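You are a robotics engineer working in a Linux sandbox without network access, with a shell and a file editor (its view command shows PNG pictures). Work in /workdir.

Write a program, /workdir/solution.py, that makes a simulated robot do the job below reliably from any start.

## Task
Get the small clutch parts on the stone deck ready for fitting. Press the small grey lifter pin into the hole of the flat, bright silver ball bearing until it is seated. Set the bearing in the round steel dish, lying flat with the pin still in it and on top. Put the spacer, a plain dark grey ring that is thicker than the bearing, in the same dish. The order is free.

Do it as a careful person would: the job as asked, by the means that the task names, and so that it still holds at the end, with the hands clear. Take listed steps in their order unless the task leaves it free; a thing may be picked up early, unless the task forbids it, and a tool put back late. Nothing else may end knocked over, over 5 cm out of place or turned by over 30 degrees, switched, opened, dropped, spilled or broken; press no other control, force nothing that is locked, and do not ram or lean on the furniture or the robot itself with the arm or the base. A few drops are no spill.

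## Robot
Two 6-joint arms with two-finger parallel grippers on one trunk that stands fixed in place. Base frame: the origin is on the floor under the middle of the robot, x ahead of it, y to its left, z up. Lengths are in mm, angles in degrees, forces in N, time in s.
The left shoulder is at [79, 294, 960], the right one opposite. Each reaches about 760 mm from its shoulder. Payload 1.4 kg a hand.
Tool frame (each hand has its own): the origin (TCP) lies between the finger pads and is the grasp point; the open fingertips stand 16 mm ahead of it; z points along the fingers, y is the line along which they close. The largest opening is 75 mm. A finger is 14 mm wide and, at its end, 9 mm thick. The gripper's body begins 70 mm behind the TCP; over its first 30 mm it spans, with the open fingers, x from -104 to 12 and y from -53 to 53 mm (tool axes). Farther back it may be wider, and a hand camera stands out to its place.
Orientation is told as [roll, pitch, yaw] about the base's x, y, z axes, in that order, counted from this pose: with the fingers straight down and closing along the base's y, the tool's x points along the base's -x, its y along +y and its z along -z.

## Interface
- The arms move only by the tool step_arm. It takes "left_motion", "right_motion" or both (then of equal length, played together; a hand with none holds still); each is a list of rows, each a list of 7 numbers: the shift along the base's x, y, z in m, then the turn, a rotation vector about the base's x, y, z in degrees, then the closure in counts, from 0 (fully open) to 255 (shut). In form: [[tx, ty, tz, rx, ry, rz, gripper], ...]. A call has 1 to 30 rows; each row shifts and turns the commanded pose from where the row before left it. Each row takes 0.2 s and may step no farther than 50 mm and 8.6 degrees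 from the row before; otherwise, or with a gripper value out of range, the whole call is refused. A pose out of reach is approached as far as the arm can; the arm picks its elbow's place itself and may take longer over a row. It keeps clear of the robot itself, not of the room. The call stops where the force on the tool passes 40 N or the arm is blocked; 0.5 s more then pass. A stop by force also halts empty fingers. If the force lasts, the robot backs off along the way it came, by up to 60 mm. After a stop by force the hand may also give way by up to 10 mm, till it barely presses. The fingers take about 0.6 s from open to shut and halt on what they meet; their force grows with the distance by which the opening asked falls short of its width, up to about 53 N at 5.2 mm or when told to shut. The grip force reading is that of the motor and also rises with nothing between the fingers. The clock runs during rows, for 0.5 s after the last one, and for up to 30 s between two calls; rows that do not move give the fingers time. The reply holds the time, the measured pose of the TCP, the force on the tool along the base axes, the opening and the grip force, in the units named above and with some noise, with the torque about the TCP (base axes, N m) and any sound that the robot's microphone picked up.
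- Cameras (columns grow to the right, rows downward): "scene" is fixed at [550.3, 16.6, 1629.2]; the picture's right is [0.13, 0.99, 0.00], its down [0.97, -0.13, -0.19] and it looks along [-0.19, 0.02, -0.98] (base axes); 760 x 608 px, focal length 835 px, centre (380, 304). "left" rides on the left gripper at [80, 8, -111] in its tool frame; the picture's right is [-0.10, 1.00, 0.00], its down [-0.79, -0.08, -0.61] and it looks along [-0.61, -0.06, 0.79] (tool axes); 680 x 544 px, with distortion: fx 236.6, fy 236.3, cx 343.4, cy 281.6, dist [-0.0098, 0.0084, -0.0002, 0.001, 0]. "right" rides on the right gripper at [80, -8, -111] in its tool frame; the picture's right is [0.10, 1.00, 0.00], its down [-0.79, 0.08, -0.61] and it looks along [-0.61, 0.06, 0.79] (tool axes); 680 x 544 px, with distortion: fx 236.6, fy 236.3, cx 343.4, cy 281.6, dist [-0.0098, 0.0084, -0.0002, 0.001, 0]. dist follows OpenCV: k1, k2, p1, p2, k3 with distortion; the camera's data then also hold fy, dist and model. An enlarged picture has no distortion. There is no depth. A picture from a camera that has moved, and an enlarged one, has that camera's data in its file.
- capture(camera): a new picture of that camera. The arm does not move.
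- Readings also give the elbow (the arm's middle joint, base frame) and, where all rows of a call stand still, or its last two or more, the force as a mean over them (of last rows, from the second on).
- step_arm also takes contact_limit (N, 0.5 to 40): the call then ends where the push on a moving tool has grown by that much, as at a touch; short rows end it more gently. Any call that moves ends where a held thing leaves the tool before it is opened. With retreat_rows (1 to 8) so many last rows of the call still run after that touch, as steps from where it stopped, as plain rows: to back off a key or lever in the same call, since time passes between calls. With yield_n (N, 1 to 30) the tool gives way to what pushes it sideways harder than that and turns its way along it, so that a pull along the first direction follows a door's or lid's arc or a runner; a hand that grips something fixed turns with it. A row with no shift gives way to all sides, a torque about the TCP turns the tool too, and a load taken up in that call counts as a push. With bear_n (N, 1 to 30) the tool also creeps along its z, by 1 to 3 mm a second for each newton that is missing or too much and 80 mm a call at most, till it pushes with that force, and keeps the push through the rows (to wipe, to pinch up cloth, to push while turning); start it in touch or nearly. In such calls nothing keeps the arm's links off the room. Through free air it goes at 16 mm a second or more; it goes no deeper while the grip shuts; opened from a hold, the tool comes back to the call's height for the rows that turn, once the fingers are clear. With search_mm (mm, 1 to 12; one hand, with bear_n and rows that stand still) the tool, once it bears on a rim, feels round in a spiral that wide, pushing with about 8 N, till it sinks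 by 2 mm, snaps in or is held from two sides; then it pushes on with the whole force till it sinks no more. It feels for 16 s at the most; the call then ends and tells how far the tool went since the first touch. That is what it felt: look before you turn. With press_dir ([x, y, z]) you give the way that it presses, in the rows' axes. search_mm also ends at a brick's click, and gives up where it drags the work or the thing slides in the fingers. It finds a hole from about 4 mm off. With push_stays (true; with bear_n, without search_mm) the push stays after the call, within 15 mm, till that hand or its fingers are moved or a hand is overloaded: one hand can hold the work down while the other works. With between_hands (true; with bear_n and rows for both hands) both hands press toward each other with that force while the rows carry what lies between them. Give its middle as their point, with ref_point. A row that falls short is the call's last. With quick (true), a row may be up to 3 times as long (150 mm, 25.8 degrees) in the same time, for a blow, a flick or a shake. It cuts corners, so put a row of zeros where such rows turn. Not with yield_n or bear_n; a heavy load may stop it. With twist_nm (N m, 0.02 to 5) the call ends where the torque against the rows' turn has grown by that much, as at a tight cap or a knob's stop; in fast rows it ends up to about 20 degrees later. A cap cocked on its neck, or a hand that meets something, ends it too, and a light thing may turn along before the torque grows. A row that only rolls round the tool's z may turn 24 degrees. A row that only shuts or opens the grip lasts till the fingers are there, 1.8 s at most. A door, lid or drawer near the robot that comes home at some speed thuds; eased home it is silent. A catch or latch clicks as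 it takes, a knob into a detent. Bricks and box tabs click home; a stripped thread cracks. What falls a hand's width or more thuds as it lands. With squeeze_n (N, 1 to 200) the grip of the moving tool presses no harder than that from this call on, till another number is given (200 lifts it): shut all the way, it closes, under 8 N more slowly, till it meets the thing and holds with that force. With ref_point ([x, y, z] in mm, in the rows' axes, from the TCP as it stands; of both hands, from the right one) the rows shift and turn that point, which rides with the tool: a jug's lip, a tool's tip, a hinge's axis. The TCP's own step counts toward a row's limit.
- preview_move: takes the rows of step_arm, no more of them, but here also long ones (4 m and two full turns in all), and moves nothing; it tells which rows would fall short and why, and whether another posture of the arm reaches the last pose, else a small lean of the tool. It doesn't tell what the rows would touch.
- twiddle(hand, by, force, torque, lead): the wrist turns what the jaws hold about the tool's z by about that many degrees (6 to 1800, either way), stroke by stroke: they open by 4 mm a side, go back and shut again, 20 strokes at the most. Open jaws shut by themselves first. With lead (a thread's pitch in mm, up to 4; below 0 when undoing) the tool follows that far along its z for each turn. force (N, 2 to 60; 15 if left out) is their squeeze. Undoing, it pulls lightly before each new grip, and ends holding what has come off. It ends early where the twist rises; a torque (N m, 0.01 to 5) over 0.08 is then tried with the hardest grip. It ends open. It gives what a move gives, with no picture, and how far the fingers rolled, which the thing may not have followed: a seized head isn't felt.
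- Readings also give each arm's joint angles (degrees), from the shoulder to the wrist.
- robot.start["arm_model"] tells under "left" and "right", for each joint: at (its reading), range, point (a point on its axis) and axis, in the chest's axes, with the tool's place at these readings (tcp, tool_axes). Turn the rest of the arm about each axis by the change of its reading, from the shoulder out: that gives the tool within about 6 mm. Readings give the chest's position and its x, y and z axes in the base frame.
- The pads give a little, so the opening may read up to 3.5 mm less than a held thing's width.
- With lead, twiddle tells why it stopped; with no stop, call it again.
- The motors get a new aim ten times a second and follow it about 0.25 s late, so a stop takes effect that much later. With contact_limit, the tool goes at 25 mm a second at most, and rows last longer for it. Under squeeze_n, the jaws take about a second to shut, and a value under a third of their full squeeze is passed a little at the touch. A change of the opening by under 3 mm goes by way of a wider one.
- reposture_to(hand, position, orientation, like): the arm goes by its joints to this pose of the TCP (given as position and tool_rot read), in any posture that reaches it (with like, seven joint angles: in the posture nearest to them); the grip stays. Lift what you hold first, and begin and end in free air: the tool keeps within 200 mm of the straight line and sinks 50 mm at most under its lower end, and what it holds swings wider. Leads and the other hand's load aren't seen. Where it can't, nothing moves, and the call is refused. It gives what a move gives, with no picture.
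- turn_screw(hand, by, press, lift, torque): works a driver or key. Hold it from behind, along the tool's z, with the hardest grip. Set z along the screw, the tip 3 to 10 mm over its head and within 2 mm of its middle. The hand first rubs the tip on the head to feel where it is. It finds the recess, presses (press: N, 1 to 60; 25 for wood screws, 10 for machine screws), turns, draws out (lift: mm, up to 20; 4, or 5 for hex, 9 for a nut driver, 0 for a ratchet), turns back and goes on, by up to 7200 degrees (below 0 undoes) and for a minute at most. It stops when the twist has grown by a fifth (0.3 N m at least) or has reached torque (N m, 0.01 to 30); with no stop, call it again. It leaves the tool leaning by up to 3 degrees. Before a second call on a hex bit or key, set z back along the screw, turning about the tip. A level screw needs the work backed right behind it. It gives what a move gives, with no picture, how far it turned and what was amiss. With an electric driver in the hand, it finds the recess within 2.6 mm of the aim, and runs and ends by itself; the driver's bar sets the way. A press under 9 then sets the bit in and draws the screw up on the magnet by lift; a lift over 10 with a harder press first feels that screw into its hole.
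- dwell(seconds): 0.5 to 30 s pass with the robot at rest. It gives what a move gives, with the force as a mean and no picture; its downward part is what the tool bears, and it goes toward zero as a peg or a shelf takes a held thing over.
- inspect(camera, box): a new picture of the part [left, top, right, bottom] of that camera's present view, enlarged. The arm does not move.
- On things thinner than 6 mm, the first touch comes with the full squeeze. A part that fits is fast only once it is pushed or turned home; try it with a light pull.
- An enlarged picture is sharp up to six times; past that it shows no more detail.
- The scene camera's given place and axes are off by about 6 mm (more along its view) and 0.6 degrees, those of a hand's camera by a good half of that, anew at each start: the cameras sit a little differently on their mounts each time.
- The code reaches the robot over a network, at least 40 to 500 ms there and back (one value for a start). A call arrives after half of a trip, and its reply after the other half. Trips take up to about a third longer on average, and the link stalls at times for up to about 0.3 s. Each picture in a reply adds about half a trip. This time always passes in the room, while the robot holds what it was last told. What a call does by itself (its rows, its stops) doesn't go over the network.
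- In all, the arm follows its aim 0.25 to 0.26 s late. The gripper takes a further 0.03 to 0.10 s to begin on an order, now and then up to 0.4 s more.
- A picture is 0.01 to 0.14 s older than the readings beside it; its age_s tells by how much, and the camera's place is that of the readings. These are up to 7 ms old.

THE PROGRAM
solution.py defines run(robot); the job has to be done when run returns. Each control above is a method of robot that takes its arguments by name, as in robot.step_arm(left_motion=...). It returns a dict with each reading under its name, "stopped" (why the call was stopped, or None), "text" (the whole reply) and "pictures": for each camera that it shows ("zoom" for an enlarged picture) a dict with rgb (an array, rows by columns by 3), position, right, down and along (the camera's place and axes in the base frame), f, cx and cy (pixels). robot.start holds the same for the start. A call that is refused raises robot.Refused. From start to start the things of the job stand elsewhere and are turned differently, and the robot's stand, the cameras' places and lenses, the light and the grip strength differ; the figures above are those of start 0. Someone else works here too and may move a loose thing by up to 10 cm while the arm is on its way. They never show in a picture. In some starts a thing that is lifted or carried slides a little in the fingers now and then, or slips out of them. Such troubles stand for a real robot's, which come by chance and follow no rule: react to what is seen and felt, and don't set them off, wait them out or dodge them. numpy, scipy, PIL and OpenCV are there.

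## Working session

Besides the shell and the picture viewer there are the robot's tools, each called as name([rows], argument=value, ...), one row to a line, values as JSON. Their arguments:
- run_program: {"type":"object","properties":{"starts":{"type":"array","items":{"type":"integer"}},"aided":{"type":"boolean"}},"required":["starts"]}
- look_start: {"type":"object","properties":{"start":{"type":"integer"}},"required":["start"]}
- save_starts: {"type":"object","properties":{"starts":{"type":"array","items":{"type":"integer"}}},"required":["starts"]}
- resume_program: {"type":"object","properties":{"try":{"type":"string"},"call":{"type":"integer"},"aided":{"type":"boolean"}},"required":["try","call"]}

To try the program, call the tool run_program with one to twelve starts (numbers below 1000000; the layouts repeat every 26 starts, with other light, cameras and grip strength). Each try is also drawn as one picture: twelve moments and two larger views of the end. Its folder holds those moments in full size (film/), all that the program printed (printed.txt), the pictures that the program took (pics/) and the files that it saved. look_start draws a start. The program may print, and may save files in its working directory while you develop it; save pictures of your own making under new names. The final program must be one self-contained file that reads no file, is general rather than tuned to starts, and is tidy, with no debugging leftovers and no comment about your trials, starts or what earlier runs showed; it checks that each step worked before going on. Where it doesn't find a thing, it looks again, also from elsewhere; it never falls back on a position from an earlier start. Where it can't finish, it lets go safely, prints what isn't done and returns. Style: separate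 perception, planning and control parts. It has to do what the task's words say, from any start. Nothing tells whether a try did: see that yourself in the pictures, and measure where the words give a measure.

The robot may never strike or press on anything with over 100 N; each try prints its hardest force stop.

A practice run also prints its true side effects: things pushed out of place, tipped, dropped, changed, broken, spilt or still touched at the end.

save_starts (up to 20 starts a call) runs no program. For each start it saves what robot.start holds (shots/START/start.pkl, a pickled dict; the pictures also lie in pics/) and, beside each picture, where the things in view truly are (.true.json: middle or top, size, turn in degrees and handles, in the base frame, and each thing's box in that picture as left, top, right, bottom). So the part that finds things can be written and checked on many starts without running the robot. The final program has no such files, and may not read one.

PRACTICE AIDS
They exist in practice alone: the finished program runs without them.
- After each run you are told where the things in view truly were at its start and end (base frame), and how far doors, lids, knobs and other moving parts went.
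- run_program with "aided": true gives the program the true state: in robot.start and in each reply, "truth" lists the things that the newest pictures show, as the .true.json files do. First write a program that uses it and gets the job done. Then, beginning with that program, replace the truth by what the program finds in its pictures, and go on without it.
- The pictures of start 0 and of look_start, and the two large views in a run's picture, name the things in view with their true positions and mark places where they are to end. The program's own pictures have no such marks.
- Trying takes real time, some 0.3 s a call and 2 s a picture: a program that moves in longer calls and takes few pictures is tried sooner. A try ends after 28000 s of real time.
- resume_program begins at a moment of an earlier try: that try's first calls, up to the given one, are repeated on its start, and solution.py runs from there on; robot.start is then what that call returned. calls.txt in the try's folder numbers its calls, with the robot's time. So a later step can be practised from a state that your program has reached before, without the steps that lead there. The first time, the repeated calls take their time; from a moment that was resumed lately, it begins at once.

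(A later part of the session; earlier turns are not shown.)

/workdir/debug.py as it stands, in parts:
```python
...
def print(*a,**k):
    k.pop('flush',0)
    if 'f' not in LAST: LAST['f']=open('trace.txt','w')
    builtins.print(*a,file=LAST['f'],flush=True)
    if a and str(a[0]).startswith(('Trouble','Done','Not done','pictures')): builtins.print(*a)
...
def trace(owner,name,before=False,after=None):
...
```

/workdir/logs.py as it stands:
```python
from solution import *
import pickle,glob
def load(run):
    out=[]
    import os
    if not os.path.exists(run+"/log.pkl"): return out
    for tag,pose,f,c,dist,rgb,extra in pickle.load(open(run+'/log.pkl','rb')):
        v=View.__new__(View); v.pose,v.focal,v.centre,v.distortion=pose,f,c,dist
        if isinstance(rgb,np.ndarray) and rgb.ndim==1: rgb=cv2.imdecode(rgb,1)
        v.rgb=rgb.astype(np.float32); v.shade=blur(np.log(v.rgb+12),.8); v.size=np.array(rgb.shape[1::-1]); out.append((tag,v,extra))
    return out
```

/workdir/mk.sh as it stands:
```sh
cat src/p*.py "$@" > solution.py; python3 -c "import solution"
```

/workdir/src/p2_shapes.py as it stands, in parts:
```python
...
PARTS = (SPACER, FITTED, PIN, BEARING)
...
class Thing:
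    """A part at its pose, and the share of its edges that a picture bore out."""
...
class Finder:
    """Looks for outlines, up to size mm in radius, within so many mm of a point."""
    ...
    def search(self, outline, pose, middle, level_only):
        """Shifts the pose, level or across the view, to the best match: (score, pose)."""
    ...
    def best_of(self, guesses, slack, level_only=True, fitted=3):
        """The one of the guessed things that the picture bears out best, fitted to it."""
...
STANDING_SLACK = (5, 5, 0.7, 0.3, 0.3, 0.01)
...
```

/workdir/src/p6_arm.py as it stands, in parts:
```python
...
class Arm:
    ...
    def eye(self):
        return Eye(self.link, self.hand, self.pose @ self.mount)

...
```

run_program(starts=[56,59,60,61,62,64,65,66,67,68,69,72])

```text
start 56: the program ran to its end; ended at 230 s after 113 calls; force stops 0; side effects: none; picture: runs/022_start56/film.png
truly, at the start (base frame, mm): clutch release bearing middle [531.0, -145.0, 724.0], turned -136.0 degrees; steel parts dish middle [569.0, 28.0, 741.0], turned 173.0 degrees; spacer ring middle [715.0, -13.0, 727.0], turned 24.0 degrees; clutch lifter pin middle [590.0, -130.0, 731.0], turned -90.0 degrees
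truly, at the end (base frame, mm): clutch release bearing middle [540.0, 11.0, 738.0], turned -121.0 degrees; steel parts dish middle [569.0, 28.0, 741.0], turned 173.0 degrees; spacer ring middle [596.0, 28.0, 741.0], turned 32.0 degrees; clutch lifter pin middle [540.0, 12.0, 746.0], turned -76.0 degrees
Done: the bearing with its pin, and the spacer, are in the dish.
pictures 45 real 422

start 59: the program ran to its end; ended at 294 s after 148 calls; force stops 0; side effects: none; picture: runs/022_start59/film.png
truly, at the start (base frame, mm): clutch release bearing middle [446.0, 38.0, 724.0], turned -120.0 degrees; steel parts dish middle [501.0, 264.0, 741.0], turned 137.0 degrees; spacer ring middle [581.0, -74.0, 727.0], turned 106.0 degrees; clutch lifter pin middle [540.0, -130.0, 731.0], turned -90.0 degrees
truly, at the end (base frame, mm): clutch release bearing middle [489.0, 287.0, 738.0], turned -92.0 degrees; steel parts dish middle [501.0, 264.0, 741.0], turned 137.0 degrees; spacer ring middle [533.0, 259.0, 741.0], turned 136.0 degrees; clutch lifter pin middle [489.0, 287.0, 746.0], turned -40.0 degrees; rag middle [490.0, -689.0, 727.0]
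Done: the bearing with its pin, and the spacer, are in the dish.
pictures 54 real 505

start 60: the program ran to its end; ended at 205 s after 101 calls; force stops 0; side effects: none; picture: runs/022_start60/film.png
truly, at the start (base frame, mm): clutch release bearing middle [581.0, -16.0, 724.0], turned -149.0 degrees; steel parts dish middle [546.0, 98.0, 741.0], turned -89.0 degrees; spacer ring middle [654.0, 27.0, 727.0], turned 156.0 degrees; clutch lifter pin middle [590.0, -180.0, 731.0], turned -90.0 degrees
truly, at the end (base frame, mm): clutch release bearing middle [515.0, 81.0, 738.0], turned -138.0 degrees; steel parts dish middle [546.0, 98.0, 741.0], turned -89.0 degrees; spacer ring middle [540.0, 126.0, 741.0], turned 157.0 degrees; clutch lifter pin middle [515.0, 81.0, 746.0], turned -64.0 degrees
Done: the bearing with its pin, and the spacer, are in the dish.
pictures 38 real 379

start 61: the program ran to its end; ended at 279 s after 131 calls; force stops 0; side effects: none; picture: runs/022_start61/film.png
truly, at the start (base frame, mm): clutch release bearing middle [581.0, -138.0, 724.0], turned -8.0 degrees; steel parts dish middle [534.0, 123.0, 741.0], turned -73.0 degrees; spacer ring middle [653.0, -112.0, 727.0], turned 150.0 degrees; clutch lifter pin middle [540.0, -130.0, 731.0], turned -90.0 degrees
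truly, at the end (base frame, mm): clutch release bearing middle [559.0, 132.0, 738.0], turned 59.0 degrees; steel parts dish middle [534.0, 123.0, 741.0], turned -73.0 degrees; spacer ring middle [518.0, 115.0, 741.0], turned 163.0 degrees; clutch lifter pin middle [559.0, 132.0, 746.0], turned -56.0 degrees; low stool middle [764.0, -375.0, 800.0], turned -90.0 degrees; rag middle [490.0, -689.0, 727.0]
Done: the bearing with its pin, and the spacer, are in the dish.
pictures 54 real 474

start 62: the program ran to its end; ended at 565 s after 292 calls; force stops 0; side effects: none; picture: runs/022_start62/film.png
truly, at the start (base frame, mm): clutch release bearing middle [511.0, -179.0, 724.0], turned 30.0 degrees; steel parts dish middle [590.0, 119.0, 741.0], turned -71.0 degrees; spacer ring middle [535.0, -77.0, 727.0], turned -47.0 degrees
truly, at the end (base frame, mm): clutch release bearing middle [581.0, 143.0, 738.0], turned -171.0 degrees; steel parts dish middle [589.0, 122.0, 741.0], turned -68.0 degrees; spacer ring middle [601.0, 102.0, 741.0], turned -9.0 degrees; clutch lifter pin middle [581.0, 143.0, 746.0], turned 71.0 degrees
Trouble: the bearing with the pin is not where it was.
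Trouble: the bearing with the pin is not where it was.
Done: the bearing with its pin, and the spacer, are in the dish.
pictures 125 real 958

start 64: the program ran to its end; ended at 286 s after 157 calls; force stops 0; side effects: none; picture: runs/022_start64/film.png
truly, at the start (base frame, mm): clutch release bearing middle [473.0, -5.0, 724.0], turned 12.0 degrees; steel parts dish middle [489.0, 239.0, 741.0], turned -89.0 degrees; spacer ring middle [671.0, 93.0, 727.0], turned 176.0 degrees; clutch lifter pin middle [540.0, -130.0, 731.0], turned -90.0 degrees
truly, at the end (base frame, mm): clutch release bearing middle [470.0, 242.0, 738.0], turned 42.0 degrees; steel parts dish middle [489.0, 239.0, 741.0], turned -89.0 degrees; spacer ring middle [511.0, 244.0, 741.0], turned 174.0 degrees; clutch lifter pin middle [470.0, 242.0, 746.0], turned -46.0 degrees; rag middle [490.0, -689.0, 727.0]; low stool middle [764.0, -375.0, 800.0], turned -90.0 degrees
Done: the bearing with its pin, and the spacer, are in the dish.
pictures 80 real 515

start 65: the program ran to its end; ended at 275 s after 147 calls; force stops 0; side effects: none; picture: runs/022_start65/film.png
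truly, at the start (base frame, mm): clutch release bearing middle [562.0, 54.0, 724.0], turned 126.0 degrees; steel parts dish middle [555.0, 233.0, 741.0], turned -10.0 degrees; spacer ring middle [603.0, -24.0, 727.0], turned -39.0 degrees; clutch lifter pin middle [590.0, -80.0, 731.0], turned -90.0 degrees
truly, at the end (base frame, mm): clutch release bearing middle [531.0, 232.0, 738.0], turned 147.0 degrees; steel parts dish middle [555.0, 233.0, 741.0], turned -10.0 degrees; spacer ring middle [577.0, 231.0, 741.0], turned -6.0 degrees; clutch lifter pin middle [531.0, 232.0, 746.0], turned -56.0 degrees; rag middle [540.0, -639.0, 727.0]
Done: the bearing with its pin, and the spacer, are in the dish.
pictures 63 real 489

start 66: the program ran to its end; ended at 321 s after 162 calls; force stops 0; side effects: none; picture: runs/022_start66/film.png
truly, at the start (base frame, mm): clutch release bearing middle [560.0, 77.0, 724.0], turned -107.0 degrees; steel parts dish middle [487.0, 266.0, 741.0], turned -103.0 degrees; spacer ring middle [600.0, -124.0, 727.0], turned 141.0 degrees; clutch lifter pin middle [540.0, -130.0, 731.0], turned -90.0 degrees
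truly, at the end (base frame, mm): clutch release bearing middle [468.0, 279.0, 738.0], turned -82.0 degrees; steel parts dish middle [487.0, 266.0, 741.0], turned -103.0 degrees; spacer ring middle [514.0, 266.0, 741.0], turned 176.0 degrees; clutch lifter pin middle [468.0, 279.0, 746.0], turned -55.0 degrees; rag middle [490.0, -689.0, 727.0]; low stool middle [764.0, -375.0, 800.0], turned -90.0 degrees
Done: the bearing with its pin, and the spacer, are in the dish.
pictures 63 real 536

start 67: the program ran to its end; ended at 251 s after 126 calls; force stops 0; side effects: none; picture: runs/022_start67/film.png
truly, at the start (base frame, mm): clutch release bearing middle [434.0, -171.0, 724.0], turned -51.0 degrees; steel parts dish middle [459.0, 288.0, 741.0], turned -8.0 degrees; spacer ring middle [416.0, 4.0, 727.0], turned 160.0 degrees; rag middle [440.0, -689.0, 727.0]; clutch lifter pin middle [490.0, -130.0, 731.0], turned -90.0 degrees; driver chuck middle [494.0, -780.0, 870.0], turned to 0.0 degrees (shut 0.0, open 360.0); oil bottle middle [732.0, 248.0, 748.0], turned 2.0 degrees; low stool middle [714.0, -375.0, 800.0], turned -90.0 degrees; bottle cap middle [756.0, 360.0, 748.0], turned 2.0 degrees
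truly, at the end (base frame, mm): clutch release bearing middle [440.0, 299.0, 738.0], turned 9.0 degrees; steel parts dish middle [459.0, 288.0, 741.0], turned -8.0 degrees; spacer ring middle [485.0, 288.0, 741.0], turned -163.0 degrees; clutch lifter pin middle [440.0, 299.0, 746.0], turned -34.0 degrees; low stool middle [714.0, -375.0, 800.0], turned -90.0 degrees; rag middle [440.0, -689.0, 727.0]
truly, parts that move: driver chuck turns from 0 (shut) to 360 (open) degrees: 0 at the start, 0 to 0 on the way, 0 at the end
Done: the bearing with its pin, and the spacer, are in the dish.
pictures 56 real 446

start 68: the program ran to its end; ended at 267 s after 140 calls; force stops 0; side effects: none; picture: runs/022_start68/film.png
truly, at the start (base frame, mm): clutch release bearing middle [446.0, -157.0, 724.0], turned 35.0 degrees; steel parts dish middle [502.0, 114.0, 741.0], turned 60.0 degrees; spacer ring middle [507.0, -106.0, 727.0], turned -100.0 degrees; rag middle [440.0, -739.0, 727.0]; clutch lifter pin middle [490.0, -180.0, 731.0], turned -90.0 degrees; driver chuck middle [494.0, -830.0, 870.0], turned to 0.0 degrees (shut 0.0, open 360.0)
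truly, at the end (base frame, mm): clutch release bearing middle [484.0, 127.0, 738.0], turned 70.0 degrees; steel parts dish middle [502.0, 114.0, 741.0], turned 60.0 degrees; spacer ring middle [529.0, 116.0, 741.0], turned -80.0 degrees; clutch lifter pin middle [484.0, 127.0, 746.0], turned -50.0 degrees; low stool middle [714.0, -425.0, 800.0], turned -90.0 degrees
truly, parts that move: driver chuck turns from 0 (shut) to 360 (open) degrees: 0 at the start, 0 to 0 on the way, 0 at the end
Done: the bearing with its pin, and the spacer, are in the dish.
pictures 66 real 501

start 69: the program ran to its end; ended at 243 s after 130 calls; force stops 0; side effects: none; picture: runs/022_start69/film.png
truly, at the start (base frame, mm): clutch release bearing middle [473.0, -49.0, 724.0], turned 78.0 degrees; steel parts dish middle [561.0, 154.0, 741.0], turned 33.0 degrees; spacer ring middle [648.0, -13.0, 727.0], turned -96.0 degrees; rag middle [490.0, -639.0, 727.0]
truly, at the end (base frame, mm): clutch release bearing middle [563.0, 178.0, 738.0], turned 105.0 degrees; steel parts dish middle [561.0, 154.0, 741.0], turned 33.0 degrees; spacer ring middle [540.0, 140.0, 741.0], turned -77.0 degrees; clutch lifter pin middle [563.0, 178.0, 746.0], turned -54.0 degrees; rag middle [490.0, -639.0, 727.0]; low stool middle [764.0, -325.0, 800.0], turned -90.0 degrees; driver chuck middle [544.0, -730.0, 870.0], turned to 0.0 degrees (shut 0.0, open 360.0)
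truly, parts that move: driver chuck turns from 0 (shut) to 360 (open) degrees: 0 at the start, 0 to 0 on the way, 0 at the end
Done: the bearing with its pin, and the spacer, are in the dish.
pictures 54 real 444

start 72: the program ran to its end; ended at 485 s after 227 calls; force stops 0; side effects: none; picture: runs/022_start72/film.png
truly, at the start (base frame, mm): clutch release bearing middle [684.0, -135.0, 724.0], turned -33.0 degrees; steel parts dish middle [631.0, 112.0, 741.0], turned 170.0 degrees; spacer ring middle [643.0, -4.0, 727.0], turned 165.0 degrees; clutch lifter pin middle [590.0, -180.0, 731.0], turned -90.0 degrees
truly, at the end (base frame, mm): clutch release bearing middle [684.0, -135.0, 724.0], turned -33.0 degrees; steel parts dish middle [631.0, 112.0, 741.0], turned 170.0 degrees; spacer ring middle [605.0, 98.0, 741.0], turned 174.0 degrees; clutch lifter pin middle [576.0, -153.0, 731.0], turned -84.0 degrees
Trouble: a pose is out of the right arm's reach.
Trouble: a pose is out of the right arm's reach.
Trouble: a pose is out of the right arm's reach.
Trouble: a pose is out of the right arm's reach.
Trouble: a pose is out of the right arm's reach.
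Not done: the pin has not snapped into the bearing; the bearing is not seen lying flat in the dish with the pin on top.
pictures 95 real 744
```

```bash
cd /workdir; grep -v "recognise\|find_dish\|  miss" runs/022_start72/trace.txt | awk '$1>95 && $1<215 || /Trouble/' | cut -c1-190 | head -34; echo; grep -v "find_dish\|  miss" runs/022_start62/trace.txt | grep -v "recognise.*s-\?0.[0-4]" | awk '$1>175 || /Trouble/' | cut -c1-190 | head -75
```

```text
 100.4       fix [ 0.6 -0.7 -0.2 -0.  -0.1 -0.2] z 45 front 464
 100.4    see right <spacer [638.8  -0.5 720. ] t0 s0.94> 5 -> <spacer [639.   -0.5 719.8] t0 s0.86> #4
 110.9    see right <spacer [639.   -0.5 719.8] t0 s0.86> 5 -> <spacer [645.    2.3 720.1] t0 s0.84> #5
 113.7    see right <spacer [645.    2.3 720.1] t0 s0.84> 5 -> <spacer [640.   1. 720.] t0 s0.82> #6
 124.8    see right <spacer [640.   1. 720.] t0 s0.82> 5 -> <spacer [644.8   4.1 720.1] t0 s0.82> #7
 131.8    see right <spacer [644.8   4.1 720.1] t0 s0.82> 5 -> <spacer [639.7   2.  720.1] t0 s0.86> #8
 135.1       shut right gap 27.8 moved [0.1 0.  0. ] corner z 3.3
 135.1       held spacer d [ 0.2  0.2  0.7 -0.1 -0.1  0.1] lean 49.6 s0.91
 135.1 deliver right
 142.4       fix [ 1.5 -2.2 -1.1 -0.1  0.2  0.1] z 86 front 464
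 142.4    lower [c47 [605.2 104.  734. ] h37 lNone]
 142.4       held spacer d [-0.3 -0.1  0.5 -0.  -0.1  0.1] lean 49.6 s0.85
 155.5       open_to right 44 gap 43.8 at [600.2  99.8 752.9] corner z 17.7
 158.6 survey 
 166.4 take R(c50 right <pin [ 585.  -176.5  720. ] t0 s0.87> [c0 [ 585.  -176.5  720. ] h13 l42] [c6 [ 678.8 -131.6  720.9] h15 lNone])
 173.5       open_to right 25 gap 25.1 at [ 334.8 -348.5  948.7] corner z 211.8
 181.9       fix [-0.9  1.8  1.9  0.5 -0.3 -0.1] z 112 front 464
 181.9    see right <pin [ 585.  -176.5  720. ] t0 s0.87> 10 -> <pin [ 584.9 -176.5  720.2] t0 s0.91> #14
 187.6       fix [-0.1  2.   0.1 -0.  -0.   0.2] z 72 front 464
 187.6    see right <pin [ 584.9 -176.5  720.2] t0 s0.91> 5 -> <pin [ 585.  -176.4  720. ] t0 s0.88> #15
 193.7    see right <pin [ 585.  -176.4  720. ] t0 s0.88> 5 -> <pin [ 585.2 -176.6  719.9] t0 s0.94> #16
 197.0       shut right gap 6.9 moved [ 0.7 -0.1  0.2] corner z 12.1
 197.0       held pin d [ 0.4 -0.2 -0.1  0.4 -0.6 -0.3] lean 41.2 s0.92
 197.0 fit_pin right
 202.9       fix [ 0.4 -2.6 -0.3 -0.   0.1 -0.2] z 82 front 464
 202.9    see right <bearing [ 678.8 -131.6  719.9] t0 s0.92> 8 -> <bearing [ 679.1 -131.8  719.9] t0 s0.99> #18
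 202.9       held pin d [ 0.  -0.1 -0.2  0.2 -0.5 -0.2] lean 40.8 s0.91
Trouble: a pose is out of the right arm's reach.
 202.9 set_aside right
 202.9 put_down right [c0 [ 590. -160.  720.] h15 lNone]
 208.4       fix [-0.6  1.7 -0.6 -0.   0.   0.3] z 79 front 464
 208.4    lower [c0 [ 590. -160.  720.] h15 lNone]
 208.4       held pin d [ 0.1  0.   0.2  0.   0.9 -0. ] lean 41.7 s0.89
Trouble: a pose is out of the right arm's reach.

 181.9       pushed 4 foot [ 510.8 -177.7  726.8] miss [-1.4  0.1  0.2 -0.1 -0.2  0.1] F [-5.2, -1.8, 4.6]
 181.9    see right <bearing [ 513.  -177.5  720.5] t0 s0.96> 6 -> <bearing [ 510.2 -173.8  720.1] t0 s0.76> #21
 181.9    work_in right 15.2 -> False off [-0.4 -3.9  6.6]
 185.2       held bearing with the pin d [-0.3  0.1 -0.7 -0.3  0.5  0.1] lean 22.0 s0.47
 185.2    lifts_bearing right -> False 
 187.4       fix [ 0.2 -0.3  0.4  0.  -0.1 -0. ] z 132 front 480
 187.4    see right <bearing [ 510.2 -173.8  720.1] t0 s0.76> 8 -> <bearing [ 511.4 -173.4  720.6] t0 s0.99> #23
 187.4       held pin d [-0.1 -0.1 -0.7  0.1  1.7 -0. ] lean 23.2 s0.86
 193.4    see right <bearing [ 511.4 -173.4  720.6] t0 s0.99> 6 -> <bearing [ 511.9 -173.2  721.1] t0 s0.94> #25
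 204.4       pushed 4 foot [ 507.7 -174.3  724.7] miss [-3.  -0.6 -2.4 -0.4  0.3 -0. ] F [-4.7, -1.3, 4.2]
 204.4    see right <bearing [ 511.9 -173.2  721.1] t0 s0.94> 6 -> <bearing [ 506.8 -174.4  720.7] t0 s0.81> #26
 204.4    work_in right 15.7 -> True off [ 0.9 -0.1  4. ]
 207.4     !! right heard: snap
 207.4       pushed 8 foot [ 507.  -174.7  720.6] miss [-0.7 -0.4 -1.1 -0.1  0.  -0. ] F [0.3, -1.0, 9.1]
 211.2       held bearing with the pin d [ 0.8  0.1 -0.8 -0.3  0.5  0.1] lean 23.7 s0.79
 211.2    lifts_bearing right -> True 
 211.2 deliver right
 211.2 put_down right [c66 [510.  20. 720.] h35 lNone]
 220.2       fix [ 2.8  0.2 -1.8 -0.4 -0.1 -0.1] z 126 front 480
 220.2    lower [c66 [510.  20. 720.] h35 lNone]
 220.2       held bearing with the pin d [-0.1  0.   0.1 -0.1 -0.   0.1] lean 23.7 s0.81
 231.4       open_to right 22 gap 22.5 at [509.4  19.6 750.4] corner z 13.4
 234.2 survey 
 240.8    recognise [510.1  17.3 720. ] -> <bearing with t [510.   20.8 720.1] t0 s0.80> #29
 240.8    recognise [619.7 113.3 734. ] -> <spacer [627.2 123.9 734. ] t0 s0.73> #30
 240.8 take R(c0 left <bearing with t [510.   20.8 720.1] t0 s0.80> [c0 [510.   20.8 720.1] h-32 l22] [c0 [575.2 137.  734. ] h-18 lNone])
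 246.0       open_to left 25 gap 24.8 at [336.9 350.2 949.5] corner z 212.6
 254.2       fix [ 0.6 -1.2 -0.7 -0.1  0.   0.1] z 162 front 480
 254.2    see left <bearing with t [510.   20.8 720.1] t0 s0.80> 10 -> <bearing with t [509.9  20.8 720.5] t0 s0.95> #31
 261.7       fix [ 1.3  1.1 -0.4 -0.   0.2 -0.2] z 120 front 480
 261.7    see left <bearing with t [509.9  20.8 720.5] t0 s0.95> 5 -> <bearing with t [509.9  21.3 720.8] t0 s0.96> #32
 273.2    see left <bearing with t [509.9  21.3 720.8] t0 s0.96> 5 -> <bearing with t [509.7  20.8 721. ] t0 s0.97> #33
 277.3    see left <bearing with t [509.7  20.8 721. ] t0 s0.97> 5 -> <bearing with t [509.4  20.1 721.2] t0 s0.97> #34
 280.0       shut left gap 6.3 moved [ 0.5 -0.3  0.8] corner z 14.0
 280.0       held bearing with the pin d [ 0.4  0.   0.3  0.1  0.2 -0. ] lean 22.1 s0.91
 280.0 deliver left
 286.3       fix [-1.6 -0.4  1.7  0.  -0.3  0.2] z 162 front 480
 286.3    lower [c0 [584.  145.8 734. ] h-16 lNone]
 286.3       held bearing with the pin d [-1.3  0.1  1.8 -0.2 -1.3  0.1] lean 20.9 s0.85
 300.8       open_to left 22 gap 22.0 at [579.3 146.3 763.7] corner z 26.7
 303.6 survey 
 309.6    recognise [581.4 141.7 734. ] -> <bearing with t [584.1 146.1 734. ] t0 s0.63> #37
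 309.6    recognise [598.1  91.7 734. ] -> <spacer [604.7 102.7 734.1] t0 s0.70> #38
 309.6    recognise [581.4 141.7 734. ] -> <bearing with t [580.3 139.3 749.7] t128 s0.75> #46
 309.6 take R(c232 left <bearing with t [580.3 139.3 749.7] t128 s0.75> [c57 [580.3 139.3 749.7] h330 l32] [c198 [530. 230. 720.] h67 l8])
 329.9       open_to left 45 gap 44.4 at [333.9 347.9 947.9] corner z 211.0
 337.7       fix [0.1 2.4 0.4 0.1 0.1 0.2] z 143 front 480
 337.7    see left <bearing with t [580.3 139.3 749.7] t128 s0.75> 10 -> <bearing with t [576.4 145.9 749.6] t129 s0.49> #47
 345.1       fix [-0.4 -1.1 -0.2  0.1 -0.  -0.2] z 103 front 480
 345.1    see left <bearing with t [576.4 145.9 749.6] t129 s0.49> 5 -> <bearing with t [573.4 147.6 749.4] t125 s0.50> #48
 356.7    see left <bearing with t [573.4 147.6 749.4] t125 s0.50> 5 -> <bearing with t [579.4 146.2 750.2] t124 s0.53> #49
 360.9    see left <bearing with t [579.4 146.2 750.2] t124 s0.53> 5 -> <bearing with t [578.3 146.1 749.3] t124 s0.51> #50
 370.9    see left <bearing with t [578.3 146.1 749.3] t124 s0.51> 5 -> None #51
 375.3    see left <bearing with t [578.3 146.1 749.3] t124 s0.51> 5 -> <bearing with t [579.8 146.1 749.7] t126 s0.52> #52
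 378.3       shut left gap 26.1 moved [-0.2  0.9 -0.1] corner z 16.1
 378.3       held bearing with the pin d [-0.2 -1.2 -0.6 -0.3 -0.1  0.1] lean -168.6 s0.54
 378.3       held bearing with the pin d [ -1.6  -1.2   0.3  -0.7 -22.9  -0.2] lean 168.8 s0.59
 378.3 set_aside left
 378.3 put_down left [c202 [530. 230. 720.] h92 l8]
 393.9       fix [ 2.6 -3.2 -0.2  0.2 -0.6  0.1] z 171 front 480
 393.9    lower [c202 [530. 230. 720.] h92 l8]
 393.9       held bearing with the pin d [ 0.3  9.3  0.6  0.1 -0.5  0.1] lean 168.3 s0.39
 393.9       held bearing with the pin d [ 1.7  8.9  2.7 -0.5 -8.5 -0.1] lean 160.2 s0.39
 410.6       open_to left 41 gap 41.3 at [529.1 226.4 738.3] corner z 1.8
 413.5 survey 
 422.3    recognise [528.  225.1 720. ] -> <bearing with t [526.9 228.1 720. ] t0 s0.78> #57
 422.3    recognise [598.1  95.6 734. ] -> <spacer [604.4 106.2 734.1] t0 s0.75> #58
 422.3 take R(c0 left <bearing with t [526.9 228.1 720. ] t0 s0.78> [c0 [526.9 228.1 720. ] h-9 l22] [c0 [582.  148.8 734. ] h-16 lNone])
 428.1       open_to left 25 gap 25.3 at [335.9 347.7 949.4] corner z 212.5
 435.1       fix [-2.1  3.6  1.5 -0.3  0.4 -0. ] z 160 front 480
 435.1    see left <bearing with t [526.9 228.1 720. ] t0 s0.78> 10 -> <bearing with t [526.6 228.2 720.9] t0 s0.93> #59
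 441.1       fix [ 0.2  1.1 -0.3 -0.   0.   0.2] z 122 front 480
 441.1    see left <bearing with t [526.6 228.2 720.9] t0 s0.93> 5 -> <bearing with t [525.8 228.5 721.6] t0 s0.96> #60
 451.0    see left <bearing with t [525.8 228.5 721.6] t0 s0.96> 5 -> <bearing with t [525.7 228.3 721.8] t0 s0.95> #61
 453.7       shut left gap 6.3 moved [0.3 0.  0.5] corner z 14.6
```

```bash
cd /workdir; cat > t_st.py <<'E'
import glob,re,sys,numpy as np
np.set_printoptions(precision=1,suppress=True,linewidth=170)
M=[];S=[];el=[];F=[]
for f in glob.glob('runs/%s_*/trace.txt'%sys.argv[1]):
    for l in open(f):
        m=re.search(r'  miss \[(.*?)\] sag .* elbow (\d+) F \[(.*?)\]',l)
        if m: M.append([float(x) for x in m[1].split()]); el.append(int(m[2])); F.append(np.linalg.norm([float(x) for x in m[3].split(',')]))
        m=re.search(r'shut.*moved \[(.*?)\] corner z (\S+)',l)
        if m: S.append([float(x) for x in m[1].split()]+[float(m[2])])
M=np.array(M);S=np.array(S)
print(len(M),'miss pct',np.percentile(M,[1,5,25,50,75,95,99],axis=0).T); print('shut moved max',np.abs(S[:,:3]).max(0),len(S)); print('elbow min',sorted(el)[:10],'F max',np.sort(F)[-8:])
E
python3 t_st.py 022; grep -h "work_in\|lifts_b" runs/022_*/trace.txt | cut -c9-90 | paste - - | head -30;  awk '$1>40 && $1<110' runs/022_start56/trace.txt | cut -c1-170 | grep -v recognise | head -40
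```

```text
398 miss pct [[-2.3 -1.7 -0.6  0.1  0.8  1.8  3. ]
 [-1.6 -1.2 -0.5 -0.1  0.4  1.2  1.9]
 [-4.3 -2.9 -1.   0.8  1.9  4.7  6.7]]
shut moved max [1.8 1.  3.2] 40
elbow min [26, 26, 27, 27, 27, 28, 28, 33, 33, 35] F max [10.1 10.9 11.  11.  11.1 11.2 15.1 18.8]
  work_in right 19.4 -> True off [ 0.9 -0.   4.4]	  lifts_bearing right -> True 
  work_in right 40.0 -> True off [1.7 0.1 4.4]	  lifts_bearing right -> True 
  work_in right 27.0 -> True off [ 0.6 -0.   4. ]	  lifts_bearing right -> True 
  work_in right -13.2 -> False off [5.1 0.5 3.1]	  lifts_bearing right -> True 
  work_in right 15.2 -> False off [-0.4 -3.9  6.6]	  lifts_bearing right -> False 
  work_in right 15.7 -> True off [ 0.9 -0.1  4. ]	  lifts_bearing right -> True 
  work_in right 35.9 -> True off [ 0.9 -0.   4.7]	  lifts_bearing right -> True 
  work_in right 36.3 -> False off [2.6 0.2 2.1]	  lifts_bearing right -> True 
  work_in right 37.2 -> True off [0.4 0.  2. ]	  lifts_bearing right -> True 
  work_in right 17.7 -> False off [2.2 0.4 4. ]	  lifts_bearing right -> True 
  work_in right 19.7 -> True off [ 0.6 -0.1  3.1]	  lifts_bearing right -> True 
  work_in right 32.3 -> True off [-5.4  0.1  3.1]	  lifts_bearing right -> True 
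  44.2    find_dish  -> <dish [564.  37. 720.] t0 s0.63> 
  44.2 take R(c261 right <spacer [710.   -3.2 719.9] t0 s0.95> [c161 [710.   -3.2 719.9] h25 l56] [c0 [588.  37. 734.] h33 lNone])
  57.5       open_to right 47 gap 47.2 at [ 335.3 -349.5  947.4] corner z 210.4
  67.7       fix [-0.6 -1.5 -0.  -0.5  0.2  0.2] z 74 front 464
  67.7    see right <spacer [710.   -3.2 719.9] t0 s0.95> 10 -> <spacer [711.1  -2.5 719.3] t0 s0.91> #4
  72.4          miss [1.3 0.1 3.5] sag [-1 -1  1 -3  0 -1] elbow 36 F [-8.5, -4.0, 1.5]
  74.4          miss [ 1.  -0.6  1.1] sag [-1  0  3 -4 -1  1] elbow 35 F [-6.0, -2.7, 1.8]
  74.4       fix None z 36 front 464
  74.4    see right <spacer [711.1  -2.5 719.3] t0 s0.91> 5 -> <spacer [710.7  -2.4 718.9] t0 s0.75> #6
  77.9          miss [-0.5  0.   0.1] sag [ 0 -1  6 -6 -1  3] elbow 35 F [-7.6, -3.7, 2.2]
  77.9    see right <spacer [710.7  -2.4 718.9] t0 s0.75> 5 -> <spacer [714.    0.7 719. ] t1 s0.84> #7
  80.3          miss [ 1.6  0.1 -0.3] sag [-1  0  5 -6 -1  2] elbow 27 F [-7.0, -3.3, 3.2]
  82.2          miss [-1.2 -0.8 -5. ] sag [ 0 -3 10 -7 -1  2] elbow 27 F [9.7, 4.6, -2.6]
  84.2          miss [-1.7 -0.8 -4.4] sag [ 0 -7 14 -9 -1  1] elbow 28 F [-2.7, -2.0, -1.2]
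  86.1          miss [-0.9 -0.7 -4.3] sag [  0  -9  14 -10  -1   1] elbow 28 F [2.5, 1.3, -1.8]
  88.0          miss [2.3 0.5 5.3] sag [  0 -10  13  -8  -1   0] elbow 27 F [-1.4, -1.0, -1.1]
  88.0    see right <spacer [714.    0.7 719. ] t1 s0.84> 5 -> <spacer [715.7   0.4 719.4] t1 s0.77> #8
  90.4          miss [0.4 0.3 2.9] sag [  0 -10  17 -10   0   1] elbow 26 F [-9.3, -5.0, 2.7]
  92.4          miss [-0.1  0.5  0.8] sag [ 0 -7 13 -8  0  0] elbow 26 F [-5.3, -2.7, 1.6]
  92.4    see right <spacer [715.7   0.4 719.4] t1 s0.77> 5 -> <spacer [711.9  -1.2 719.1] t1 s0.93> #9
  94.7          miss [-0.9 -0.2 -1.8] sag [ 0 -6 11 -7  0  0] elbow 33 F [-3.4, -1.3, 0.4]
  96.7          miss [-0.   0.2  1. ] sag [ 0 -4  5 -2  0  0] elbow 33 F [-7.9, -4.0, 1.5]
  96.7    see right <spacer [711.9  -1.2 719.1] t1 s0.93> 5 -> <spacer [710.5  -2.2 719.1] t0 s0.81> #10
  99.7       shut right gap 24.6 moved [-0.  0.  0.] corner z 7.1
  99.7       held spacer d [ 0.3 -0.1  0.2  0.   1.4 -0. ] lean 57.9 s0.92
  99.7 deliver right
 106.4       fix None z 68 front 464
 106.4    find_dish  -> None 
 106.4    find_dish  -> <dish [564.  37. 720.] t0 s0.42> 
 106.4    lower [c0 [588.  37. 734.] h33 lNone]
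 106.4       held spacer d [-0.  -2.7  0.2  0.   0.  -0.1] lean 57.9 s0.62
 106.4       held spacer d [ 2.4 -0.1 -2.1 -0.1  5.9  0.1] lean 63.8 s0.91
```

```bash
cd /workdir; grep -v "recognise\|find_dish" runs/022_start72/trace.txt | awk '/^Trouble/ || ($1>100 && $1<135) || ($1>202 && $1<245)' | cut -c1-150 | head -44; echo; grep "find_dish\|lower\|spacer.*#" runs/022_start62/trace.txt | awk '$1<330' | grep -v " see " | cut -c1-130 | head -24
```

```text
 100.4          miss [-0.4  0.2 -0.5] sag [ 0  4 -4  2  0  0] elbow 62 F [-6.0, -3.0, 1.8]
 100.4       fix [ 0.6 -0.7 -0.2 -0.  -0.1 -0.2] z 45 front 464
 100.4    see right <spacer [638.8  -0.5 720. ] t0 s0.94> 5 -> <spacer [639.   -0.5 719.8] t0 s0.86> #4
 104.7          miss [-1.3 -1.1 -1.8] sag [ 0  3 -3  0 -1  1] elbow 62 F [-6.2, -3.0, 2.2]
 106.7          miss [1.4 0.5 1.5] sag [ 0  3 -3 -2 -1  1] elbow 61 F [-2.8, -2.6, 0.9]
 108.9          miss [-0.6 -0.5 -1.7] sag [ 0  2 -1 -3  0  2] elbow 62 F [0.5, 0.8, -0.6]
 110.9          miss [ 0.8 -0.4 -0.1] sag [ 0  2 -3  0 -2  2] elbow 62 F [-3.8, -1.5, 1.1]
 110.9    see right <spacer [639.   -0.5 719.8] t0 s0.86> 5 -> <spacer [645.    2.3 720.1] t0 s0.84> #5
 113.7          miss [-0.1  0.6  0.6] sag [ 0  2 -3  2 -2  1] elbow 58 F [-8.1, -3.7, 1.9]
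 113.7    see right <spacer [645.    2.3 720.1] t0 s0.84> 5 -> <spacer [640.   1. 720.] t0 s0.82> #6
 116.4          miss [ 0.3  0.5 -2.8] sag [ 0  3 -4  2 -2  1] elbow 60 F [6.4, 3.1, -3.1]
 118.5          miss [ 0.7 -0.  -2.3] sag [ 0  0 -2  3 -1  1] elbow 60 F [4.9, 1.7, -2.3]
 120.6          miss [-0.1  0.1 -1.7] sag [ 0 -2  0  4 -1  0] elbow 60 F [5.8, 2.9, -2.4]
 122.7          miss [-0.4 -0.3 -1.4] sag [ 0 -4  2  2  0  0] elbow 61 F [5.4, 2.7, -2.6]
 124.8          miss [-1.1 -0.5 -0.8] sag [ 0 -5  2  1  0  0] elbow 61 F [4.5, 3.3, -2.4]
 124.8    see right <spacer [640.   1. 720.] t0 s0.82> 5 -> <spacer [644.8   4.1 720.1] t0 s0.82> #7
 127.6          miss [1.3 0.2 4.7] sag [ 0 -4  1  1  0  0] elbow 58 F [-6.3, -4.2, 1.3]
 129.7          miss [1.2 0.2 4.5] sag [ 0 -2 -1  2  0  0] elbow 58 F [0.7, 1.1, 1.5]
 131.8          miss [-0.7 -0.3 -0.7] sag [ 1  1 -2  3  0  0] elbow 58 F [-6.2, -4.0, 1.2]
 131.8    see right <spacer [644.8   4.1 720.1] t0 s0.82> 5 -> <spacer [639.7   2.  720.1] t0 s0.86> #8
 202.9       fix [ 0.4 -2.6 -0.3 -0.   0.1 -0.2] z 82 front 464
 202.9    see right <bearing [ 678.8 -131.6  719.9] t0 s0.92> 8 -> <bearing [ 679.1 -131.8  719.9] t0 s0.99> #18
 202.9       held pin d [ 0.  -0.1 -0.2  0.2 -0.5 -0.2] lean 40.8 s0.91
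Trouble: a pose is out of the right arm's reach.
 202.9 set_aside right
 202.9 put_down right [c0 [ 590. -160.  720.] h15 lNone]
 208.4       fix [-0.6  1.7 -0.6 -0.   0.   0.3] z 79 front 464
 208.4    lower [c0 [ 590. -160.  720.] h15 lNone]
 208.4       held pin d [ 0.1  0.   0.2  0.   0.9 -0. ] lean 41.7 s0.89
 212.7          miss [1.2 0.4 1.3] sag [ 0  0 -5  2 -1 -1] elbow 92 F [-1.0, 0.5, 0.6]
 215.3          miss [0.7 1.2 1.7] sag [ 0 -1 -2 -2 -1 -1] elbow 92 F [-0.9, -0.4, 2.7]
 217.2       open_to right 23 gap 22.5 at [ 584.7 -160.9  748.7] corner z 12.7
 220.2 survey 
 226.3 take R(c51 right <pin [ 591.4 -159.3  720. ] t0 s0.87> [c0 [ 591.4 -159.3  720. ] h15 l42] [c7 [ 678.8 -131.6  720.9] h15 lNone])
 234.3       open_to right 25 gap 25.6 at [ 335.6 -349.6  948. ] corner z 211.1
 242.8       fix [ 0.2 -1.3  0.8  0.1 -0.1 -0.2] z 111 front 464
 242.8    see right <pin [ 591.4 -159.3  720. ] t0 s0.87> 10 -> <pin [ 591.3 -159.4  720.3] t0 s0.91> #24
Trouble: a pose is out of the right arm's reach.
Trouble: a pose is out of the right arm's reach.
Trouble: a pose is out of the right arm's reach.
Trouble: a pose is out of the right arm's reach.

  41.6    find_dish  -> <dish [596. 125. 720.] t0 s0.64> 
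  41.6    recognise [536.9 -77.2 720. ] -> <spacer [537.9 -74.5 720.1] t0 s0.79> #2
  84.2    find_dish  -> <dish [596. 121. 720.] t0 s0.52> 
  84.2    lower [c0 [620. 125. 734.] h-17 lNone]
 111.1    find_dish  -> <dish [596. 125. 720.] t0 s0.65> 
 111.1    recognise [623.6 117.2 734. ] -> <spacer [627.3 123.9 734. ] t0 s0.71> #10
 220.2    lower [c66 [510.  20. 720.] h35 lNone]
 240.8    find_dish  -> <dish [596. 125. 720.] t0 s0.65> 
 240.8    recognise [619.7 113.3 734. ] -> <spacer [627.2 123.9 734. ] t0 s0.73> #30
 286.3    find_dish  -> <dish [595. 122. 720.] t0 s0.45> 
 286.3    lower [c0 [584.  145.8 734. ] h-16 lNone]
 309.6    find_dish  -> <dish [596. 125. 720.] t0 s0.65> 
 309.6    recognise [598.1  91.7 734. ] -> <spacer [604.7 102.7 734.1] t0 s0.70> #38
 309.6    recognise [835.2 -97.1 720. ] -> <spacer [835.2 -94.2 720. ] t0 s0.35> #40
 309.6    recognise [835.2 252.9 720. ] -> <spacer [836.9 253.6 720. ] t0 s-0.02> #41
 309.6    recognise [796.4  92.8 720. ] -> <spacer [795.5 103.9 720. ] t0 s0.13> #44
```

```bash
cd /workdir; sh mk.sh; cat > t_see.py <<'E'
from logs import *
np.set_printoptions(precision=1,suppress=True,linewidth=170)
SH={s.name:s for s in PARTS}
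for run,idx in (('022_start72',range(3,9)),('022_start56',(4,6,7,8,9,10)),('022_start62',(20,21,25,26))):
    L=load('runs/'+run); first=None
    for i in idx:
        tag,v,e=L[i]
        if tag!='see': continue
        if first is None or run[-2:]=='62': first=Thing(SH[e[0]],e[1])
        o=[Finder(v,first.middle,8).best_of([first],sl,lv) for sl,lv in ((STANDING_SLACK,True),((3,3,2,.3,.3,.01),False),((3,3,2,.7,.7,.01),False))]
        print(run,i,'cam z %.0f'%(v.eye[2]-720),e[3] and e[3][0][:3,3],*[f'{t.foot} {t.share:.2f}' for t in o])
E
python3 t_see.py
```

```text
022_start72 3 cam z 83 [638.8  -0.5 720. ] [638.8  -0.5 719.9] 0.93 [638.8  -0.4 719.9] 0.93 [638.9  -0.4 719.9] 0.94
022_start72 4 cam z 45 [639.   -0.5 719.8] [639.   -0.5 719.8] 0.86 [639.   -0.5 719.8] 0.87 [639.   -0.5 719.8] 0.86
022_start72 5 cam z 27 [645.    2.3 720.1] [641.   -0.2 720.5] 0.89 [639.2  -1.1 720.6] 0.90 [639.1  -1.2 720.6] 0.89
022_start72 6 cam z 28 [640.   1. 720.] [638.7  -0.1 719.6] 0.95 [638.8  -0.  719.5] 0.95 [638.8  -0.  719.5] 0.95
022_start72 7 cam z 27 [644.8   4.1 720.1] [644.6   4.5 720.7] 0.87 [638.5   0.4 722. ] 0.83 [638.4   0.4 722. ] 0.83
022_start72 8 cam z 27 [639.7   2.  720.1] [639.1   1.5 720.2] 0.88 [638.8   1.2 720.3] 0.92 [638.6   1.  720.3] 0.92
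022_start56 4 cam z 74 [711.1  -2.5 719.3] [711.1  -2.5 719.3] 0.91 [711.2  -2.5 719.3] 0.91 [711.3  -2.4 719.3] 0.92
022_start56 6 cam z 36 [710.7  -2.4 718.9] [710.6  -2.5 718.9] 0.75 [710.7  -2.5 718.9] 0.74 [710.7  -2.5 718.9] 0.75
022_start56 7 cam z 17 [714.    0.7 719. ] [709.4  -2.1 719.6] 0.95 [710.1  -1.7 719.4] 0.87 [710.1  -1.7 719.4] 0.88
022_start56 8 cam z 20 [715.7   0.4 719.4] [712.4  -0.9 719.8] 0.80 [710.7  -0.8 719.8] 0.53 [710.7  -0.7 719.8] 0.53
022_start56 9 cam z 17 [711.9  -1.2 719.1] [699.8  -7.8 719.6] 0.41 [712.6  -0.9 718.9] 0.81 [712.6  -0.9 718.9] 0.81
022_start56 10 cam z 17 [710.5  -2.2 719.1] [698.2  -8.8 719.7] 0.42 [710.7  -2.1 719.1] 0.83 [710.7  -2.1 719.1] 0.82
022_start62 20 cam z 104 [ 513.  -177.5  720.5] [ 513.1 -177.5  720.5] 0.96 [ 513.1 -177.5  720.5] 0.96 [ 513.1 -177.4  720.5] 0.96
022_start62 21 cam z 113 [ 510.2 -173.8  720.1] [ 510.2 -173.8  720.1] 0.76 [ 510.4 -173.7  719.9] 0.76 [ 510.3 -173.7  720. ] 0.76
022_start62 25 cam z 99 [ 511.9 -173.2  721.1] [ 511.9 -173.2  721.1] 0.95 [ 511.8 -173.2  721.2] 0.95 [ 511.8 -173.2  721.1] 0.95
022_start62 26 cam z 108 [ 506.8 -174.4  720.7] [ 506.8 -174.4  720.7] 0.82 [ 509.9 -173.5  717.6] 0.73 [ 509.8 -173.6  717.6] 0.72
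```

```bash
cd /workdir && ls && wc -l src/*.py && cat mk.sh && cat ed.py && cat debug.py
```

```text
b.txt
dbg.py
debug.py
e2.py
e3.py
e4.py
e5.py
e6.py
e7.py
e8.py
e9.py
ed.py
exp2.py
exp3.py
exp4.py
exp5.py
exp_head.py
fing.pkl
kin.py
logs.py
mk.sh
mont.py
obs.pkl
old
pics
plot.py
reg.py
rows.pkl
rows3.pkl
runs
shots
solution.py
src
start0
t_cand.py
t_d2.py
t_dish.py
t_fing.py
t_fing2.py
t_fit.py
t_hand.py
t_k.py
t_lab.py
t_lab2.py
t_lab3.py
t_lab4.py
t_log.py
t_plan.py
t_post.py
t_rec.py
t_reg.py
t_see.py
t_shape.py
t_st.py
t_v.py
tab.py
  112 src/p0_geom.py
  171 src/p1_view.py
  270 src/p2_shapes.py
  125 src/p3_scene.py
   67 src/p4_kin.py
  343 src/p5_plan.py
  148 src/p6_arm.py
  461 src/p7_job.py
 1697 total
cat src/p*.py "$@" > solution.py; python3 -c "import solution"
def sub(path, pairs):
    s=open(path).read()
    for a,b in pairs:
        assert s.count(a)==1,(path,a,s.count(a))
        s=s.replace(a,b)
    open(path,'w').write(s)
def between(path,a,b,new):
    s=open(path).read(); i=s.index(a); j=s.index(b,i) if b else len(s)
    open(path,'w').write(s[:i]+new+s[j:])


# ---- development logging
import pickle, time, functools
np.set_printoptions(precision=1,suppress=True,linewidth=200)
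LOG=[]; LAST={}
import builtins
def print(*a,**k):
    k.pop('flush',0)
    if 'f' not in LAST: LAST['f']=open('trace.txt','w')
    builtins.print(*a,file=LAST['f'],flush=True)
    if a and str(a[0]).startswith(('Trouble','Done','Not done','pictures')): builtins.print(*a)
def keep(tag,v,extra=None): LOG.append((tag,v.pose,v.focal,v.centre,v.distortion,cv2.imencode('.jpg',v.rgb.astype(np.uint8),[cv2.IMWRITE_JPEG_QUALITY,97])[1].ravel(),extra))
def short(x):
    if isinstance(x,Thing): return f"<{x.shape.name[:14]} {x.foot} t{x.tilt:.0f} s{x.share:.2f}>"
    if isinstance(x,Arm): return x.hand
    if isinstance(x,Shape): return x.name
    if isinstance(x,Choice): return f"[c{x.cost:.0f} {x.spot} h{x.heading:.0f} l{x.lean}]"
    if isinstance(x,Route): return f"R(c{x.cost:.0f} {x.arm.hand} {short(x.thing)} {short(x.pick)} {short(x.put)})"
    if isinstance(x,np.ndarray): return str(x[:3,3]) if x.shape==(4,4) else str(x) if x.size<7 else '.'
    if isinstance(x,(int,float,str,bool,np.bool_,np.floating)) or x is None: return f"{x:.1f}" if isinstance(x,float) else str(x)
    return '.'
def now(): return f"{LAST.get('t',0):6.1f}"
def trace(owner,name,before=False,after=None):
    f=owner[name] if isinstance(owner,dict) else getattr(owner,name)
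    def g(*a,**k):
        s=' '.join(t for t in map(short,a) if t!='.')
        if before: print(now(),name,s,flush=True)
        r=f(*a,**k)
        if not before or after: print(now(),'  ',name,'' if before else s,'->',short(r),after(r,*a) if after else '',flush=True)
        return r
    if isinstance(owner,dict): owner[name]=g
    else: setattr(owner,name,g)
def patch():
    G=globals()
    rd=Arm.read
    def read(self,reply):
        rd(self,reply); LAST['t']=reply['t']; self.reply=reply
        for l in reply.get('text','').split('\n'):
            if 'snap' in l and l.startswith('heard'): LAST['snap']=1
            if l.startswith(('heard','stopped')) or 'reach' in l or 'first touch' in l: print(now(),'    !!',self.hand,l)
    Arm.read=read
    for n in ('wide','close_up'):
        def mk(f):
            def g(self,*a):
                v=f(self,*a); LAST['view']=v; LAST['n']=LAST.get('n',0)+1; return v
            return g
        setattr(Eye,n,mk(getattr(Eye,n)))
    rec=G['recognise']
    def recognise(view,place,shapes,fallen):
        r=rec(view,place,shapes,fallen); keep('recognise',view,(place,r and (r.shape.name,r.pose,r.share))); return r
    G['recognise']=recognise
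    bo=Finder.best_of
    def best_of(self,guesses,slack,level_only=True,fitted=3):
        r=bo(self,guesses,slack,level_only,fitted)
        if not level_only: print(now(),'      held',r.shape.name,'d',difference(r.pose,guesses[len(guesses)//2].pose),f'lean {lean_for(r):.1f} s{r.share:.2f}'); keep('held',self.view,(r.shape.name,r.pose,r.share))
        return r
    Finder.best_of=best_of
    cp=DeckMap.camera_pose
    def camera_pose(self,view,rough):
        r=cp(self,view,rough); print(now(),'      fix',None if r is None else difference(r,view.pose),f'z {view.eye[2]-DECK:.0f} front {self.front:.0f}')
        if r is None: keep('nofix',view)
        return r
    DeckMap.camera_pose=camera_pose
    def after_see(r,w,arm,thing,within): keep('see',LAST['view'],(thing.shape.name,thing.pose,within,r and (r.pose,r.share))); return f'#{len(LOG)-1}'
    trace(G,'recognise',after=lambda r,*a:f'#{len(LOG)-1}'); trace(G,'find_dish')
    for n in ('survey','take','deliver','put_down','fit_pin','find_again','set_aside'):
        if hasattr(Worker,n): trace(Worker,n,True)
    trace(Worker,'see',after=after_see)
    trace(Worker,'work_in',after=lambda r,w,arm,h:f"off {(apply(arm.pose,arm.held.foot)-w.things[BEARING].foot)@turn([0,0,h])}")
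    trace(Worker,'lifts_bearing'); trace(Arm,'calibrate_mount')
    fo=Arm.follow
    def follow(self,legs,speed):
        r=fo(self,legs,speed)
        if legs[-1][1]: print(now(),'      pushed',legs[-1][1],'foot',apply(self.pose,self.held.foot) if self.held else None,'miss',difference(self.pose,legs[-1][0]),'F',self.reply[self.hand+'_wrist_force'])
        elif speed<=25: print(now(),'         miss',difference(self.pose,legs[-1][0])[:3],'sag',(self.sag*10).round().astype(int),'elbow %.0f'%self.joints[2],'F',self.reply[self.hand+'_wrist_force'])
        return r
    Arm.follow=follow
    ot=Arm.open_to
    def open_to(self,gap):
        ot(self,gap); print(now(),'      open_to',self.hand,round(gap),'gap',self.gap,'at',self.pose[:3,3],'corner z %.1f'%(min(apply(self.pose,[x,0,15.7])[2] for x in(-6.5,6.5))-DECK))
    Arm.open_to=open_to
    sh=Arm.shut
    def shut(self):
        p=self.pose; sh(self); print(now(),'      shut',self.hand,'gap',self.gap,'moved',difference(self.pose,p)[:3],'corner z %.1f'%(min(apply(self.pose,[x,0,15.7])[2] for x in(-6.5,6.5))-DECK))
    Arm.shut=shut
    lw=Worker.lower
    def lower(self,arm,put):
        h=arm.held; print(now(),'   lower',short(put)); lw(self,arm,put)
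    Worker.lower=lower
patch()
_run=run
def run(robot):
    t0=time.time()
    try: _run(robot)
    finally:
        pickle.dump(LOG,open('log.pkl','wb')); print('pictures',LAST.get('n'),'real',round(time.time()-t0))
```

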